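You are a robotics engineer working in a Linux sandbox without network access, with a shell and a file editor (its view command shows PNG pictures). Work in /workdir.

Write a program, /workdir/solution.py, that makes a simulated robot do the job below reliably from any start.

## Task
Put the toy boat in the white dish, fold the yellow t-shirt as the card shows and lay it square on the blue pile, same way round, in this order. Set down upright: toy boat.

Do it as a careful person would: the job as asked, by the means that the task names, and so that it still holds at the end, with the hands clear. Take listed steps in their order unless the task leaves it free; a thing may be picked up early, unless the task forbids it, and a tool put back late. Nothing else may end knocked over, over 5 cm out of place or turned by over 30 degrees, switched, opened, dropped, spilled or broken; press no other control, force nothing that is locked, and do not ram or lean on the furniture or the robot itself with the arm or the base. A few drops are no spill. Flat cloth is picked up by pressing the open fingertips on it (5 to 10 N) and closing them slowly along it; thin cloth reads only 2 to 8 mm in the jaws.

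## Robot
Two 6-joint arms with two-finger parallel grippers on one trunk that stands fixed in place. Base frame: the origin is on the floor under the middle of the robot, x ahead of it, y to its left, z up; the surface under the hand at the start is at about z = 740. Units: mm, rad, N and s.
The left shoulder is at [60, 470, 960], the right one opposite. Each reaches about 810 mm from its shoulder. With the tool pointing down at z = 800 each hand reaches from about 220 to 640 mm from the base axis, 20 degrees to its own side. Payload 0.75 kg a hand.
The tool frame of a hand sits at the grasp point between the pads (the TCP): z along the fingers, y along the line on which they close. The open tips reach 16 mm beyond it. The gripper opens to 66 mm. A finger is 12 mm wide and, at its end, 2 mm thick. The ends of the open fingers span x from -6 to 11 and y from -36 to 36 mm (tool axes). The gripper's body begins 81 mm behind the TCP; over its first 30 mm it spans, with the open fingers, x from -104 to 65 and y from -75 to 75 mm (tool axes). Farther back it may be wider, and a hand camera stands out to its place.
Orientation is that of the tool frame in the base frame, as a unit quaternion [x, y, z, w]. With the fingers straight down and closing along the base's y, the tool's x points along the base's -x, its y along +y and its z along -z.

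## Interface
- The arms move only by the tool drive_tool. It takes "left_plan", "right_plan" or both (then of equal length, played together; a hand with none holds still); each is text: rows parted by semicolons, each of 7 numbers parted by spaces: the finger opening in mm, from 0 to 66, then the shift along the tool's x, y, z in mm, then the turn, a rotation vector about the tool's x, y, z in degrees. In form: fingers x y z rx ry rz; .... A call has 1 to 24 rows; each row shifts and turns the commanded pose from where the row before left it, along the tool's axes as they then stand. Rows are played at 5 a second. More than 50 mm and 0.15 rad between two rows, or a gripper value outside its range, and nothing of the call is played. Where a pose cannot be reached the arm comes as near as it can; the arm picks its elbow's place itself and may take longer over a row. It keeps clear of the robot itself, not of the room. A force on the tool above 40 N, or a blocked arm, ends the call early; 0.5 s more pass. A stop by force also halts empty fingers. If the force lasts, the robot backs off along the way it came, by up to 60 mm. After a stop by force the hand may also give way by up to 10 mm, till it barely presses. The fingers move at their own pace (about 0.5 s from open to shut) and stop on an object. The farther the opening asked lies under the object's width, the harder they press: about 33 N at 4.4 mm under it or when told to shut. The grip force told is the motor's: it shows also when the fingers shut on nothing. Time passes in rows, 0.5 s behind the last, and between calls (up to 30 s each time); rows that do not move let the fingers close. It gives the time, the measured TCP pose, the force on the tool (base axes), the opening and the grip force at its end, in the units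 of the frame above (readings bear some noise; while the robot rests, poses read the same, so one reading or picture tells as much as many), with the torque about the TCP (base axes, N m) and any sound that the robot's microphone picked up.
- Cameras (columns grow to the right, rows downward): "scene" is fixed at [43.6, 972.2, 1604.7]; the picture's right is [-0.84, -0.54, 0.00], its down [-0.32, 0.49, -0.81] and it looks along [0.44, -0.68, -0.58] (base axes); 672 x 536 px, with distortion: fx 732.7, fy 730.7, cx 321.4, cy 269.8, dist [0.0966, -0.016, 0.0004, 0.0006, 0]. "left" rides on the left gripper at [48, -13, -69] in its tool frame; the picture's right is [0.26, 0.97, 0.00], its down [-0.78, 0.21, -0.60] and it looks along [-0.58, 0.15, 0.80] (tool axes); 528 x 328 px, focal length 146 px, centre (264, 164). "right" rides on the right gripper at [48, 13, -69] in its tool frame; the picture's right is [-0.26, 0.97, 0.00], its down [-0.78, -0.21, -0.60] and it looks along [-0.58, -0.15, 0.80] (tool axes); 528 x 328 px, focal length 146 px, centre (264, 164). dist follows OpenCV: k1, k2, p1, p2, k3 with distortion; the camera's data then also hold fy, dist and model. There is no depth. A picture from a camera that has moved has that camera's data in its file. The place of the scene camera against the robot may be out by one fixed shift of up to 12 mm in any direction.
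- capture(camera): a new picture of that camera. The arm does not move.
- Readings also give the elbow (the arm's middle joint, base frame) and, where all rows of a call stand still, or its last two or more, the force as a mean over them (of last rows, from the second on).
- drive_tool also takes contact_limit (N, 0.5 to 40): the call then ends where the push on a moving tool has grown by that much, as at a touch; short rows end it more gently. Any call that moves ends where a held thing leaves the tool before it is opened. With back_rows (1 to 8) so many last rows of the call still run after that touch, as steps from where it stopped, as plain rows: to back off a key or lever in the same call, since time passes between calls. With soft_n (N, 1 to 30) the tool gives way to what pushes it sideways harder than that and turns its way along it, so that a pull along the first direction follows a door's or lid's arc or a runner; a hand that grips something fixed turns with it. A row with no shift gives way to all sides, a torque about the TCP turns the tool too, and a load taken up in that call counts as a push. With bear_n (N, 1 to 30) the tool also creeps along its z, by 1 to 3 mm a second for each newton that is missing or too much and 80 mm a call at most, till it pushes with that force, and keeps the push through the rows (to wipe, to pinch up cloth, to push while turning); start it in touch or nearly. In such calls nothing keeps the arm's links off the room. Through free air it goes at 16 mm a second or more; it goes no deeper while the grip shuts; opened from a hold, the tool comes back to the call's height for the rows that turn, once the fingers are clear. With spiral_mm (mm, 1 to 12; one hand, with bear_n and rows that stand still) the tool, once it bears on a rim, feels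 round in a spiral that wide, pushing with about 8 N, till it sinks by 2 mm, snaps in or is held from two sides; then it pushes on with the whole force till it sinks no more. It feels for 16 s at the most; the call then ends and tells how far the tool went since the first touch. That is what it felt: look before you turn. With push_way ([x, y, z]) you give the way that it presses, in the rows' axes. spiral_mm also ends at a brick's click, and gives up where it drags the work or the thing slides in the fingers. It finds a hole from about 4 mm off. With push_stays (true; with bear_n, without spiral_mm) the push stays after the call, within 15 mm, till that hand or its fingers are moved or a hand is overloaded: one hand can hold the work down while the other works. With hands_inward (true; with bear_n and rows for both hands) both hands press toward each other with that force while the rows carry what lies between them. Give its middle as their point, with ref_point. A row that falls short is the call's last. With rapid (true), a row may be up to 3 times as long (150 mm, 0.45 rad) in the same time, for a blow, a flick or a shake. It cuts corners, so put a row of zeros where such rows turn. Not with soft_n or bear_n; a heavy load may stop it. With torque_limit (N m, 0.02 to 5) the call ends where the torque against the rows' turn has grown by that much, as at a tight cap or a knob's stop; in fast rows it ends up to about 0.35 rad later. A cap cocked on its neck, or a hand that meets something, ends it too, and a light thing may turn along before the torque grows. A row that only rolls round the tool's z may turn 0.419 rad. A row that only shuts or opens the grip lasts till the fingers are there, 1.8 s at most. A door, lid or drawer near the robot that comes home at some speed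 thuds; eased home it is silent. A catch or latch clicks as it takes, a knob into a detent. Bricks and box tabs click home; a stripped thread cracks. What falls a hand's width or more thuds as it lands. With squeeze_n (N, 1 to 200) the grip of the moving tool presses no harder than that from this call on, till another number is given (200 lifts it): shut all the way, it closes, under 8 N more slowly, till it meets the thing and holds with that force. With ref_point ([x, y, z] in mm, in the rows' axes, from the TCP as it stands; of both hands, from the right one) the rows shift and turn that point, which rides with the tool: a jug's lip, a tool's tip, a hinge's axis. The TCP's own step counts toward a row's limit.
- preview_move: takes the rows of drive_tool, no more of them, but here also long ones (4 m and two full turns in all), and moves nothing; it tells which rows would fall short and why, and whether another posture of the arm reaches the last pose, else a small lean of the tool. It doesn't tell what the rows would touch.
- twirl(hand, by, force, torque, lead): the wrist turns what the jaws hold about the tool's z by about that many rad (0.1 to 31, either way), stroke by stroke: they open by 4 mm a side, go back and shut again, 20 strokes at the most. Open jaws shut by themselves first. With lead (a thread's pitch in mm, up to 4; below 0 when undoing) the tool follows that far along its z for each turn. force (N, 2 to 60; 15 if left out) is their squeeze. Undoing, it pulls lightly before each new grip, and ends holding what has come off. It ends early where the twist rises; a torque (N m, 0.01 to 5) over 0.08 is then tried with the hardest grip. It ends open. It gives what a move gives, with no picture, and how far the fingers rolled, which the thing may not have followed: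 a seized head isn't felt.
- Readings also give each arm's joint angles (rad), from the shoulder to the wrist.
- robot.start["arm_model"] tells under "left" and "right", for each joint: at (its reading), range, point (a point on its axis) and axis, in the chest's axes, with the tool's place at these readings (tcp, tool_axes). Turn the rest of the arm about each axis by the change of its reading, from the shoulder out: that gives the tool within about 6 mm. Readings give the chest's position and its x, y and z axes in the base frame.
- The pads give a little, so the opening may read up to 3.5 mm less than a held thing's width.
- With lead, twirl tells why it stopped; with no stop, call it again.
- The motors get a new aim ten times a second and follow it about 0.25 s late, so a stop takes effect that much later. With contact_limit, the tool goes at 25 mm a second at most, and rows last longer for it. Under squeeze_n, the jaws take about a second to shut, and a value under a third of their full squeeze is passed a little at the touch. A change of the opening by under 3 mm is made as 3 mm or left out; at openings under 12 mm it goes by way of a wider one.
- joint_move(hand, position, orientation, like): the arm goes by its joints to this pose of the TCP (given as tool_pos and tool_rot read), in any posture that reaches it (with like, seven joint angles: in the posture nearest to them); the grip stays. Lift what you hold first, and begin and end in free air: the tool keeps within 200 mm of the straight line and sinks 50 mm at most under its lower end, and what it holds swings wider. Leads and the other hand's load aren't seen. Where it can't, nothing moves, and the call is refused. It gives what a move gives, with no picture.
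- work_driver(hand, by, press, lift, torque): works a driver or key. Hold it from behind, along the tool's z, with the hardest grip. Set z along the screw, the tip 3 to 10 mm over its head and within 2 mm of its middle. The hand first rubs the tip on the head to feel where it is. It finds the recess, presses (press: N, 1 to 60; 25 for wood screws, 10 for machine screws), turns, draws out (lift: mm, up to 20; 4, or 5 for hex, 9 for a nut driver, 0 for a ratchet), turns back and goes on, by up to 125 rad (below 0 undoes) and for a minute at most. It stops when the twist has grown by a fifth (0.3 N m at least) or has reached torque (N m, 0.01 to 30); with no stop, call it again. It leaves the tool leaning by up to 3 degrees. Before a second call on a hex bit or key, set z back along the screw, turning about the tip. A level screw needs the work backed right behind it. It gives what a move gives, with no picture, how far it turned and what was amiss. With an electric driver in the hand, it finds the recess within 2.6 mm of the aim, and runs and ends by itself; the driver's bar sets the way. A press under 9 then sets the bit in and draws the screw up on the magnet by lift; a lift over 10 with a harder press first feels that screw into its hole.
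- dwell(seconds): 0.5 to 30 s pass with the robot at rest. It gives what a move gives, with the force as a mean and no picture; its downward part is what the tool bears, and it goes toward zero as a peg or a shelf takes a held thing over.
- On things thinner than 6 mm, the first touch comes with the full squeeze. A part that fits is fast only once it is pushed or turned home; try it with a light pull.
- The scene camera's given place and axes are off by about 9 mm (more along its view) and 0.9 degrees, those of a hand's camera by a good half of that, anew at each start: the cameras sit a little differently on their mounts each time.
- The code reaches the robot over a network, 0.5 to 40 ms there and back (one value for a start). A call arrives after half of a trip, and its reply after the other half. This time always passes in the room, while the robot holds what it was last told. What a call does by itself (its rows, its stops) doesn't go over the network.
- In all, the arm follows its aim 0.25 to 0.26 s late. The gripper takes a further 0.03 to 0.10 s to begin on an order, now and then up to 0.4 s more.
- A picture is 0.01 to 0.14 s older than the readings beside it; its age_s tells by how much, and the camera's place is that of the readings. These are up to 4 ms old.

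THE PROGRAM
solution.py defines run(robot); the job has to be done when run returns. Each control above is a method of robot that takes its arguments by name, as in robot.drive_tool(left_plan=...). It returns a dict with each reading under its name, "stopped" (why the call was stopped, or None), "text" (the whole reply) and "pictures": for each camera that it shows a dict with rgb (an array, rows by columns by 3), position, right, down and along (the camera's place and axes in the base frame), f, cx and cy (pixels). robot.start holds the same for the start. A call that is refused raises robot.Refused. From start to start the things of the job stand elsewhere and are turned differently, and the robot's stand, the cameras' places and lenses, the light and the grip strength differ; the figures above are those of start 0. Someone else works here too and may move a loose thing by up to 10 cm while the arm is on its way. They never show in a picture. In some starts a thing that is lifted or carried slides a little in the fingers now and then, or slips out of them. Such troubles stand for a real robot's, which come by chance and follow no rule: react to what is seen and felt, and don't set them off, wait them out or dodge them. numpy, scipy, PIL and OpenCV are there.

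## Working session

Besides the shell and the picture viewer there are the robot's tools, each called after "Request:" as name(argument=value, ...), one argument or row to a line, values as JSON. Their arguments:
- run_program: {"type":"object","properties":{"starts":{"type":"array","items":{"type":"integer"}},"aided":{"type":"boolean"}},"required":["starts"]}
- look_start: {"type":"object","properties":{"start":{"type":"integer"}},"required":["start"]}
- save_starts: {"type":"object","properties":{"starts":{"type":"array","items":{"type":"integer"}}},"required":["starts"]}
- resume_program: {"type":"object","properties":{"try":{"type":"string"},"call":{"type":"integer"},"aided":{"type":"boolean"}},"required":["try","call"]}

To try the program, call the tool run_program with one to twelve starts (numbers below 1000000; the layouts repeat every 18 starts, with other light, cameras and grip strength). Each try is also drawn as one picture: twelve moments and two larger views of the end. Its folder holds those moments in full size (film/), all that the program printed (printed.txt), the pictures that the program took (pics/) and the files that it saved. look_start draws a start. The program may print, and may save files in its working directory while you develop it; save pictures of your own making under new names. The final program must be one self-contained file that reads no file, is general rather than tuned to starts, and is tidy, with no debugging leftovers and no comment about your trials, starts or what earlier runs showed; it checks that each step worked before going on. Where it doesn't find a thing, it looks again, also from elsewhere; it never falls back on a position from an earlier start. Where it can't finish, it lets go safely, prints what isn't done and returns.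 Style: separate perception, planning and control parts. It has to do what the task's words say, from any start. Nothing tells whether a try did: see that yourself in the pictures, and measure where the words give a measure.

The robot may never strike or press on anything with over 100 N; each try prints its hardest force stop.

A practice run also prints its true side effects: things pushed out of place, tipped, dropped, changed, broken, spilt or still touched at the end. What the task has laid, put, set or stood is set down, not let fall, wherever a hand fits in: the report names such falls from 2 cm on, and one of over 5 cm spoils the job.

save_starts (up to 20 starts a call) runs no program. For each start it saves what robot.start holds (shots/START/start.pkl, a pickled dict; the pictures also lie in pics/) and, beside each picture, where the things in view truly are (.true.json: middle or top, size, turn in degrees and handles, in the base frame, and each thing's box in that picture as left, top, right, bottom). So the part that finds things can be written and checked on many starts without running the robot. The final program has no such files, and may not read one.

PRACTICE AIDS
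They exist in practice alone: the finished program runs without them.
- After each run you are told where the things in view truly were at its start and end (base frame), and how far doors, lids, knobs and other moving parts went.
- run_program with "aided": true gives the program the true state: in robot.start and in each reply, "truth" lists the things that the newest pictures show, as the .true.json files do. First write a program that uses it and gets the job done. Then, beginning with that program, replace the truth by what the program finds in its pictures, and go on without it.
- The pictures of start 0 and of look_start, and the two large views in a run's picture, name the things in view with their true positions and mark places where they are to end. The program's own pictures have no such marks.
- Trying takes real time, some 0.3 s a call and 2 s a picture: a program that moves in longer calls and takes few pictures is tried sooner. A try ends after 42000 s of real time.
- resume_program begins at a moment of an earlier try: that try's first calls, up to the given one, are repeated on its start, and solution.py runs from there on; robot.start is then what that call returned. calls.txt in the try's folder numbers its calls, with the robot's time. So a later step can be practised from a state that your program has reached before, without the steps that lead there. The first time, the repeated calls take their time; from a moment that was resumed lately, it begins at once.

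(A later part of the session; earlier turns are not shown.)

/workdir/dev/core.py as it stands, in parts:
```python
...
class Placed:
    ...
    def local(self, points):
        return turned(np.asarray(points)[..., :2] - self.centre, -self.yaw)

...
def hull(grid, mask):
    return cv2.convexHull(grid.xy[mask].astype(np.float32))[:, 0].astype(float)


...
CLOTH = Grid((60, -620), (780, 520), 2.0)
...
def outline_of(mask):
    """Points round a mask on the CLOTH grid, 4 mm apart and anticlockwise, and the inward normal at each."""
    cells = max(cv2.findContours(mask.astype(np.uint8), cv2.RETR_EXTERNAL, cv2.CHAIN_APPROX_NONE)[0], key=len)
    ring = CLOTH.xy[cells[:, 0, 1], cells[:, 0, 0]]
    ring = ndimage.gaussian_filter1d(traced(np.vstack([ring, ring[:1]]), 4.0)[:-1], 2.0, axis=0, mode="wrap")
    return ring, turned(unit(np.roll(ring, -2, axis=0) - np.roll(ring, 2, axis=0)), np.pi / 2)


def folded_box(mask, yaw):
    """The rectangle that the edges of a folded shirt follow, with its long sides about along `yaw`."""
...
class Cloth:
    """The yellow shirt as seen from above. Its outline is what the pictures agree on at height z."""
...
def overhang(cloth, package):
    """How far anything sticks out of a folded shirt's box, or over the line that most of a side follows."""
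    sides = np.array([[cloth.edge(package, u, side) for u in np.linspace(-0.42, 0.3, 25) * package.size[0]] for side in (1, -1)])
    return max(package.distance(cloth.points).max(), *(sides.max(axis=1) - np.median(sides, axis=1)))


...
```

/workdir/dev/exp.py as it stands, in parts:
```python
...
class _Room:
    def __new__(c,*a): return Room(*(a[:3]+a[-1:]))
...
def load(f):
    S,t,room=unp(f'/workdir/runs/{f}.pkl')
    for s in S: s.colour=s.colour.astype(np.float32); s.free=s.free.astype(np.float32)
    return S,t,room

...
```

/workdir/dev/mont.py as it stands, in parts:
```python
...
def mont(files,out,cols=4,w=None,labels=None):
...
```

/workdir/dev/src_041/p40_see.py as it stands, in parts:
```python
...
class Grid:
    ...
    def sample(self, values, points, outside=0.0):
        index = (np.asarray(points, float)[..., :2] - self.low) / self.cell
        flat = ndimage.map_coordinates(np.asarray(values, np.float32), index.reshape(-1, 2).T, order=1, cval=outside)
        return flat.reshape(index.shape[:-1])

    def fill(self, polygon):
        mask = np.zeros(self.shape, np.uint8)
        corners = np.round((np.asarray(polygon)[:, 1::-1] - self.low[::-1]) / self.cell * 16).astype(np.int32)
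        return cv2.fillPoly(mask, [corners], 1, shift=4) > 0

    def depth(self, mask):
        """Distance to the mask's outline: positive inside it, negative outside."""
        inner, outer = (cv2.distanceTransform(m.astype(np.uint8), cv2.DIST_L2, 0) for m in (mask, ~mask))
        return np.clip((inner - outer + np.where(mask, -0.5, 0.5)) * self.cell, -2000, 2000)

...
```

```bash
cd /workdir/dev; grep -n "def hull" -A8 src/p4*.py; grep -n "class Grid" -A62 src/p40_see.py; cat > t96.py <<'E'
from exp import *
from mont import mont
D=[(n,m,p,im) for n,m,p,im in pickle.load(open('piles.pkl','rb'))]+[(o['name'],o['m2'],o['pile'],o['i2']) for o in pickle.load(open('att.pkl','rb'))]
rows=[]
for name,mask,pile,im in D:
    c=Cloth.__new__(Cloth); c.mask=mask; c.points=CLOTH.xy[mask]
    p=folded_box(mask,pile.yaw); o=overhang(c,p)
    ring,_=outline_of(mask); dent=CLOTH.sample(CLOTH.depth(CLOTH.fill(hull(CLOTH,mask))),ring); L=p.local(ring)
    side=(L[:,0]<0)|(np.abs(L[:,1])>62)&(L[:,0]<p.size[0]/2-14)
    rows.append((dent[side].max(),o,name,im))
print(len(rows)); rows=[r for r in rows if r[1]<12]
rows.sort(key=lambda r:-r[0]); print(np.array([r[0] for r in rows]))
mont([r[3] for r in rows[:32]],'/tmp/m.png',8,230,['%s %.0f/%.0f'%(r[2][-8:],r[0],r[1]) for r in rows[:32]])
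E
python3 t96.py
```

```text
src/p45_find.py:66:def hull(grid, mask):
src/p45_find.py-67-    return cv2.convexHull(grid.xy[mask].astype(np.float32))[:, 0].astype(float)
src/p45_find.py-68-
src/p45_find.py-69-
src/p45_find.py-70-ROOM = Grid((40, -860), (960, 700), 4.0)
src/p45_find.py-71-BENCH = Grid((120, -620), (840, 580), 2.5)
src/p45_find.py-72-DISH_SIZE, DISH_CORNER = np.array([121.0, 96.0]), 18.0
src/p45_find.py-73-DECK_Z = TABLE_Z + 15
src/p45_find.py-74-HULL_PLAN = [(-29.5, 12.5), (8, 13.5), (30, 2), (30, -2), (8, -13.5), (-29.5, -12.5)]
16:class Grid:
17-    """Square cells over a part of the table; rows run along x, columns along y."""
18-
19-    def __init__(self, low, high, cell):
20-        self.low, self.cell = np.array(low, float), cell
21-        self.shape = tuple(np.ceil((np.array(high) - self.low) / cell).astype(int) + 1)
22-        self.xy = self.low + np.moveaxis(np.indices(self.shape), 0, -1) * cell
23-
24-    @classmethod
25-    def around(cls, centre, radius, cell):
26-        return cls(np.asarray(centre)[:2] - radius, np.asarray(centre)[:2] + radius, cell)
27-
28-    def sample(self, values, points, outside=0.0):
29-        index = (np.asarray(points, float)[..., :2] - self.low) / self.cell
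30-        flat = ndimage.map_coordinates(np.asarray(values, np.float32), index.reshape(-1, 2).T, order=1, cval=outside)
31-        return flat.reshape(index.shape[:-1])
32-
33-    def fill(self, polygon):
34-        mask = np.zeros(self.shape, np.uint8)
35-        corners = np.round((np.asarray(polygon)[:, 1::-1] - self.low[::-1]) / self.cell * 16).astype(np.int32)
36-        return cv2.fillPoly(mask, [corners], 1, shift=4) > 0
37-
38-    def depth(self, mask):
39-        """Distance to the mask's outline: positive inside it, negative outside."""
40-        inner, outer = (cv2.distanceTransform(m.astype(np.uint8), cv2.DIST_L2, 0) for m in (mask, ~mask))
41-        return np.clip((inner - outer + np.where(mask, -0.5, 0.5)) * self.cell, -2000, 2000)
42-
43-    def disc(self, radius):
44-        size = 2 * int(round(radius / self.cell)) + 1
45-        return cv2.getStructuringElement(cv2.MORPH_ELLIPSE, (size, size))
46-
47-    def opened(self, mask, radius):
48-        return cv2.morphologyEx(mask.astype(np.uint8), cv2.MORPH_OPEN, self.disc(radius)) > 0
49-
50-    def closed(self, mask, radius):
51-        return cv2.morphologyEx(mask.astype(np.uint8), cv2.MORPH_CLOSE, self.disc(radius)) > 0
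52-
53-    def area(self, mask):
54-        return mask.sum() * self.cell ** 2
55-
56-
57-def largest(mask):
58-    labels, count = ndimage.label(mask)
59-    return labels == 1 + np.bincount(labels.ravel())[1:].argmax() if count else mask
60-
61-
62-def flatten(shot, grid, z):
63-    """A picture laid onto the level plane at z, and how well it shows each cell (0: not at all)."""
64-    points = at_height(grid.xy, z)
65-    pixels = shot.project(points).astype(np.float32)
66-    picture = cv2.remap(shot.colour, pixels, None, cv2.INTER_CUBIC)
67-    seen = cv2.remap(shot.free, pixels, None, cv2.INTER_LINEAR)
68-    sight = shot.position - points
69-    steepness = np.maximum(sight[..., 2], 0) / norm(sight)
70-    return picture, (seen * steepness ** 4 * (300 / norm(sight)) ** 2).astype(np.float32)
71-
72-
73-def mosaic(shots, grid, z, sharpness=4):
74-    """The pictures merged on a level plane, each cell mostly from the one that shows it best."""
75-    total, weights = np.zeros(grid.shape + (3,)), np.zeros(grid.shape)
76-    for shot in shots:
77-        picture, quality = flatten(shot, grid, z)
78-        weight = quality.astype(float) ** sharpness
171
[67.4 67.1 62.2 61.  59.3 58.4 57.8 44.4 44.4 26.7 26.1 23.5 22.9 20.9 20.9 20.5 20.4 18.9 17.8 15.8 15.  14.7 14.6 14.5 14.5 14.4 13.6 13.1 13.  12.9 12.9 12.8 12.6 12.4 12.1 12.1 11.8 11.8 11.5 11.4 11.3 11.  11.
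 10.8 10.8 10.6 10.6 10.5 10.3 10.2 10.2  9.9  9.8  9.7  9.6  9.5  9.3  9.1  9.1  9.   9.   9.   8.9  8.8  8.8  8.7  8.7  8.5  8.4  8.4  8.1  8.1  7.9  7.8  7.7  7.6  7.6  7.5  7.5  7.5  7.4  7.2  7.2  7.2  7.2  7.2
  7.2  7.2  7.1  7.   7.   7.   6.9  6.9  6.9  6.8  6.8  6.8  6.7  6.5  6.4  6.4  6.4  6.4  6.4  6.4  6.3  6.2  6.2  6.1  6.   6.   5.9  5.8  5.8  5.8  5.7  5.7  5.7  5.7  5.7  5.6  5.6  5.6  5.6  5.5  5.4  5.4  5.4
  5.3  5.1  5.1  5.   5.   5.   5.   5.   5.   5.   4.9  4.9  4.9  4.9  4.7  4.7  4.5  4.5  4.4  4.4  4.4  4.3  4.2  4.2  4.2  4.2  4.2  4.1  4.   4.   3.9  3.8  3.7  3.4  3. ]
```

View /tmp/m.png

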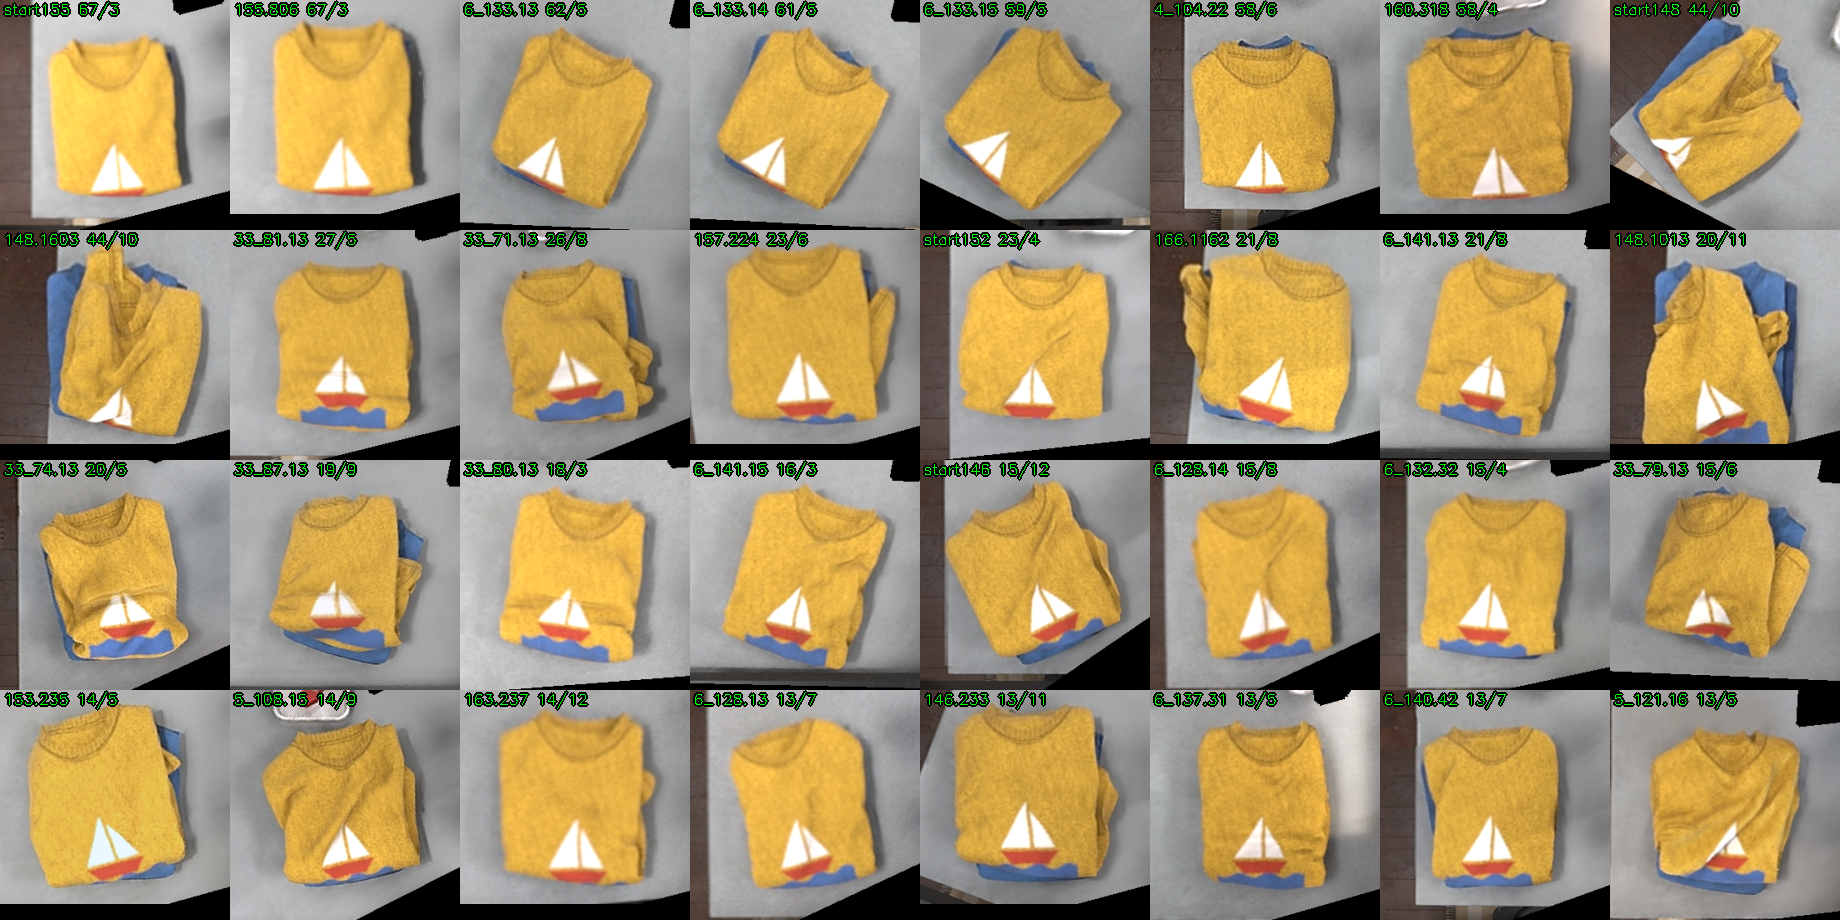

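```bash
cd /workdir/dev; sed -i 's/side=(L\[:,0\]<0)|(np.abs(L\[:,1\])>62)&(L\[:,0\]<p.size\[0\]\/2-14)/side=(L[:,0]>-50)\&(np.abs(L[:,1])>58)/' t96.py; grep side= t96.py; python3 t96.py
```

```text
    side=(L[:,0]>-50)&(np.abs(L[:,1])>58)
171
[23.5 21.1 20.9 20.5 19.7 15.  14.5 14.5 14.4 13.6 13.  12.9 12.6 12.1 12.1 11.8 11.  10.8 10.8 10.6 10.5 10.3 10.3 10.2 10.2 10.2  9.9  9.6  9.5  9.4  9.1  9.1  9.   9.   8.9  8.8  8.7  8.7  8.7  8.6  8.5  8.5  8.4
  8.4  8.1  8.1  8.1  7.9  7.8  7.8  7.7  7.7  7.6  7.6  7.5  7.5  7.5  7.5  7.5  7.2  7.2  7.2  7.2  7.1  7.   7.   7.   7.   6.9  6.8  6.8  6.8  6.8  6.7  6.7  6.7  6.6  6.5  6.5  6.5  6.4  6.4  6.4  6.4  6.4  6.2
  6.2  6.1  6.   6.   6.   6.   5.9  5.8  5.8  5.8  5.7  5.7  5.7  5.7  5.7  5.7  5.6  5.6  5.6  5.5  5.5  5.5  5.4  5.3  5.3  5.3  5.1  5.1  5.1  5.   5.   5.   5.   5.   5.   4.9  4.9  4.9  4.9  4.9  4.9  4.8  4.7
  4.6  4.5  4.5  4.5  4.4  4.4  4.4  4.4  4.4  4.4  4.3  4.3  4.3  4.3  4.2  4.2  4.2  4.2  4.2  4.2  4.1  4.1  4.   4.   4.   3.9  3.8  3.7  3.5  3.4  3.4  3.4  3.2  3.   3. ]
```

View /tmp/m.png

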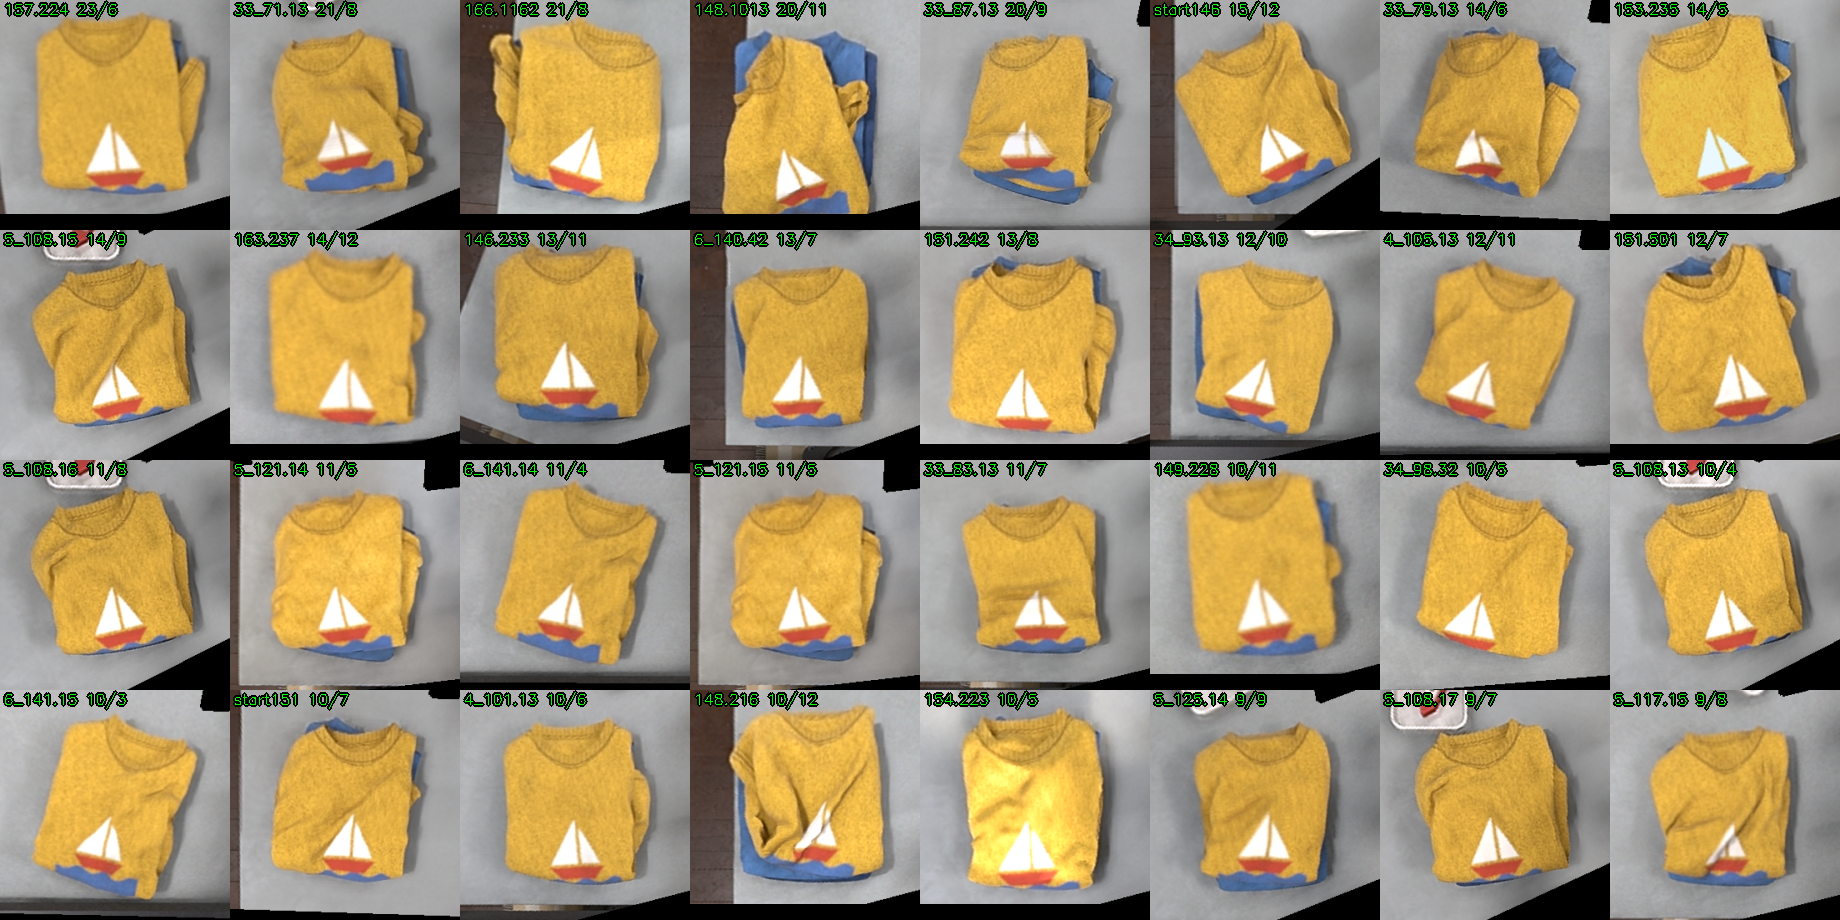

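```bash
cd /workdir/dev; cat build.py harness.py ed.py t86.py; sed -n 1,200p mock.py | head -150
```

```text
import glob,re,sys
src=''.join(open(f).read() for f in sorted(glob.glob('/workdir/dev/src/p*.py')))
open('/workdir/dev/core.py','w').write(src)
final=''.join(l for l in src.splitlines(True) if '#DBG' not in l).rstrip()+'\n'
open('/workdir/dev/final.py','w').write(final)
import re,os,sys,time,pickle,json
os.environ['OMP_NUM_THREADS']=os.environ['OPENBLAS_NUM_THREADS']='1'
import numpy as np, cv2
cv2.setNumThreads(1)
np.set_printoptions(precision=1,suppress=True,linewidth=220)
class Spy:
    def __init__(s,robot):
        s._r=robot; s.start=robot.start; s.Refused=robot.Refused; s.n=0; s.t0=time.time(); s.t=robot.start.get('time_s',0)
        s.truth={}; s._truth(robot.start); s.f=open('calls.log','w',buffering=1); s.limit=1e9; s.tx=open('texts.log','w',buffering=1)
        sys.stdout=open('out.txt','w',buffering=1)
        s.no=int(os.getcwd().split('start')[-1].split('_')[0])
    def _truth(s,r):
        seen=set()
        for t in r.get('truth',[]):
            k=t['name']+('_top' if 'top' in t else '')
            if k=='folded blue t-shirt' and t['centre'][2]<760: continue
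            s.truth[k]=t
    def __getattr__(s,name):
        f=getattr(s._r,name)
        def g(**kw):
            if time.time()-s.t0>s.limit: raise SystemExit
            r=f(**kw); s.n+=1; s._truth(r); s.t=r.get('time_s',s.t); s.last=r
            s.f.write(json.dumps(dict(n=s.n,name=name,real=round(time.time()-s.t0,1),kw=kw,r={k:v for k,v in r.items() if k not in('pictures','text','truth')},shirt=s.truth.get('yellow t-shirt') if name=='capture' else None))+'\n')
            if name!='capture': s.tx.write(f'{s.n} {name} '+' '.join(k for k in kw if 'plan' not in k)+' | '+' / '.join(l for l in r.get('text','').split('\n') if not re.match(r'(left|right|chest|time_s|truth)[_ :]',l))[:600]+'\n')
            if r.get('stopped'): s.say('STOPPED',r['stopped'])
            return r
        return g
    def say(s,*a): print(f'[{s.n} t={s.t} r={time.time()-s.t0:.0f}]',*a)
def sub(p,*pairs):
    p='/workdir/dev/src/'+p; s=open(p).read()
    for a,b in zip(pairs[::2],pairs[1::2]):
        assert a in s,(p,a[:60]); s=s.replace(a,b,1)
    open(p,'w').write(s)
def between(p,a,b,new):
    p='/workdir/dev/src/'+p; s=open(p).read(); i=s.index(a); j=s.index(b,i) if b else len(s)
    open(p,'w').write(s[:i]+new+s[j:])
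from mock import *
rng=np.random.default_rng(int(sys.argv[1]) if len(sys.argv)>1 else 0)
for s,room in {n%18:r for n,r in sorted(pickle.load(open('rooms2.pkl','rb')).items())}.items():
    if len(sys.argv)>2 and str(s) not in sys.argv[2:]: continue
    R,B,C=bench(room); o=io.StringIO(); err=''; t0=time.time(); DBG.variant=s%3; DBG.lift_first=s%2; DBG.R=R; R.truth={}
    low={}; mv=B.arms.move
    def mv2(*a,**k):
        n=len(R.trace); r=mv(*a,**k); st=[f.name for f in traceback.extract_stack()[1:-1]]; key='.'.join(st[-3:])
        for p in R.trace[n:]:
            for h in HANDS:
                if headroom(p[h],B.room)<9 and 'push' not in key: low[key+h[0]]=min(low.get(key+h[0],99),round(headroom(p[h],B.room)))
        return r
    B.arms.move=mv2; ps=C._press_and_shut
    def p2(poses,op,firm,sp):
        ps(poses,op,firm,sp)
        for h in poses:
            if not firm and rng.random()<0.5: B.arms.opening[h]=0.5
    C._press_and_shut=p2
    with contextlib.redirect_stdout(o):
        try:
            S=Spreader(B,C); f=S.flat
            hf=Frame(np.array([720.,-150])+rng.normal(0,15,2),np.pi+rng.normal(0,0.2))
            S.lay_flat(plan_hem_grasps(fake(hf.world(SHIRT_FOOTPRINT)),room,hf,True)) if takeable(room,plan_hem_grasps(fake(hf.world(SHIRT_FOOTPRINT)),room,hf,True)) else print('nolay again')
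            f=Frame(f.centre+rng.normal(0,8,2)+(14,-15),f.yaw+rng.normal(0.04,0.03))
            F=Folder(B,C,f)
            def look(outline):
                F.view(90); F.view(340)
                F.cloth=fake(F.frame.world(SHIRT_FOOTPRINT if outline is not STRIP_OUTLINE else [(0,93),(430,73),(430,-70),(0,-93),(100,-115),(150,-93)][:4]))
            F.look=look; F.sides(); F.trim(); F.hem(); f=F.frame
            box=Box(f.world((112,0)),f.yaw,V(222,182)); c=fake(box.corners()); c.shots=[]; C0=core.Cloth; core.Cloth=lambda *a: c
            pk=F.package(); core.Cloth=C0
            K=Stacker(B,C); K.find_pile=lambda covered=0: K.view(B.room.pile); K.turn_over(*pk); K.view(B.room.pile); R.no=s; DBG.close=(np.pi,np.pi/2)[s%2]; DBG.wide=26; DBG.neaten=lambda *a:0; DBG.ahead=0.3; it=iter([25,-25,0,0,0]); K.inspect=lambda: (K.view(B.room.pile),(fake(B.room.pile.world([(112,50),(85,93),(-110,93),(-110,-93),(85,-93),(112,-50)])),B.room.pile.world((95,next(it)))))[1]; core.worst_flaw=lambda *a:(1,''); K.neaten()
            d=B.room.pile.local(K.home.centre)[1] if K.home else 0
            p=B.room.pile; core.yellow_mask=lambda *a,it=iter([CLOTH.fill(p.corners())]): next(it,np.zeros(CLOTH.shape,bool))
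            pp=K.push_pile; ds=[]; K.push_pile=lambda pl:(pp(pl),ds.append(round(K.home.local(pl.centre)[1]))); K.clear(); K.return_pile(); B.withdraw()
            err=' off %.0f %s q5 %.2f'%(d,ds,max(abs(inverse(h,p[h])[5]) for p in R.trace for h in HANDS))+''.join(l for l in o.getvalue().splitlines() if 'again' in l)
        except Exception as e: err=' '.join(l.split(', in ')[-1] for l in traceback.format_exc().splitlines() if ', in ' in l)+repr(e)+o.getvalue()[-700:]+str([(h,tip_of(p),p.R[:,2],yaw_of(p.R),inverse(h,p)) for h,p in B.arms.goal.items()])+str(hand_gap(*B.arms.goal.values()))
    print(s,f.centre,round(np.degrees(f.yaw)),'t %.0f held %.0f near %.0f'%(R.t,R.held,min([hand_gap(*p.values()) for p in R.trace]+[999])),err,low)
from exp import *
import io,contextlib,core
class Fake:
    """A robot that follows its commands exactly; records the closest approach of the two grippers."""
    class Refused(Exception): pass
    def __init__(s):
        s.P={h:parked(h) for h in HANDS}; s.o={h:66. for h in HANDS}; s.t=0.; s.held=0.; s.start=s.last=s.reply(); s.near=1e9; s.lean=0; s.trace=[]
    def reply(s):
        r={'time_s':s.t,'stopped':None,'text':''}
        for h in HANDS: r.update({h+'_tool_pos':s.P[h].p,h+'_tool_rot':Rotation.from_matrix(s.P[h].R).as_quat(),h+'_opening':max(s.o[h],3.),h+'_wrist_force':[0,0,0],h+'_grasp_force':0})
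        s.last=r; return r
    def drive_tool(s,**kw):
        rows={h:[np.array(r.split(),float) for r in kw[h+'_plan'].split(';')] for h in HANDS if h+'_plan' in kw}
        n=len(list(rows.values())[0]); k=3 if kw.get('rapid') else 1; t=s.t
        for i in range(n):
            for h in rows:
                r=rows[h][i]; assert norm(r[1:4])<=50*k and np.radians(norm(r[4:]))<=0.15*k,(r,kw.keys())
                s.P[h]=Pose(s.P[h].p+s.P[h].R@r[1:4],s.P[h].R@from_rotvec(np.radians(r[4:]))); s.o[h]=r[0]
            b={h:[s.P[h].p+s.P[h].R@np.array(c) for c in itertools.product((-90,0,65),(-70,0,70),(-85,-130))] for h in HANDS}
            s.near=min(s.near,norm(np.array(b['left'])[:,None]-np.array(b['right'])).min()); s.trace.append(dict(s.P))
        s.t+=n*0.2+0.5
        if min(s.o.values())<1: s.held+=s.t-t
        return s.reply()
    def joint_move(s,hand,position,orientation):
        s.P[hand]=Pose(np.array(position),Rotation.from_quat(orientation).as_matrix()); s.t+=0.8; return s.reply()
def bench(room):
    R=Fake(); B=Bench(R); B.room=room; B.arms.adrift=set()
    class E:
        def shoot(s,h): return None
    B.eyes=E(); DBG.show=lambda *a,**k:None; DBG.scene=lambda *a:None
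    return R,B,ClothHands(B)
def fake(poly):
    c=Cloth.__new__(Cloth); c.mask=CLOTH.fill(np.asarray(poly,float)); c.points=CLOTH.xy[c.mask]; c.depth_map=CLOTH.depth(c.mask); return c
rooms=unp('/workdir/dev/rooms.pkl'); DBG.variant=0
DBG.hands=lambda *a:None; DBG.lift_first=0
```

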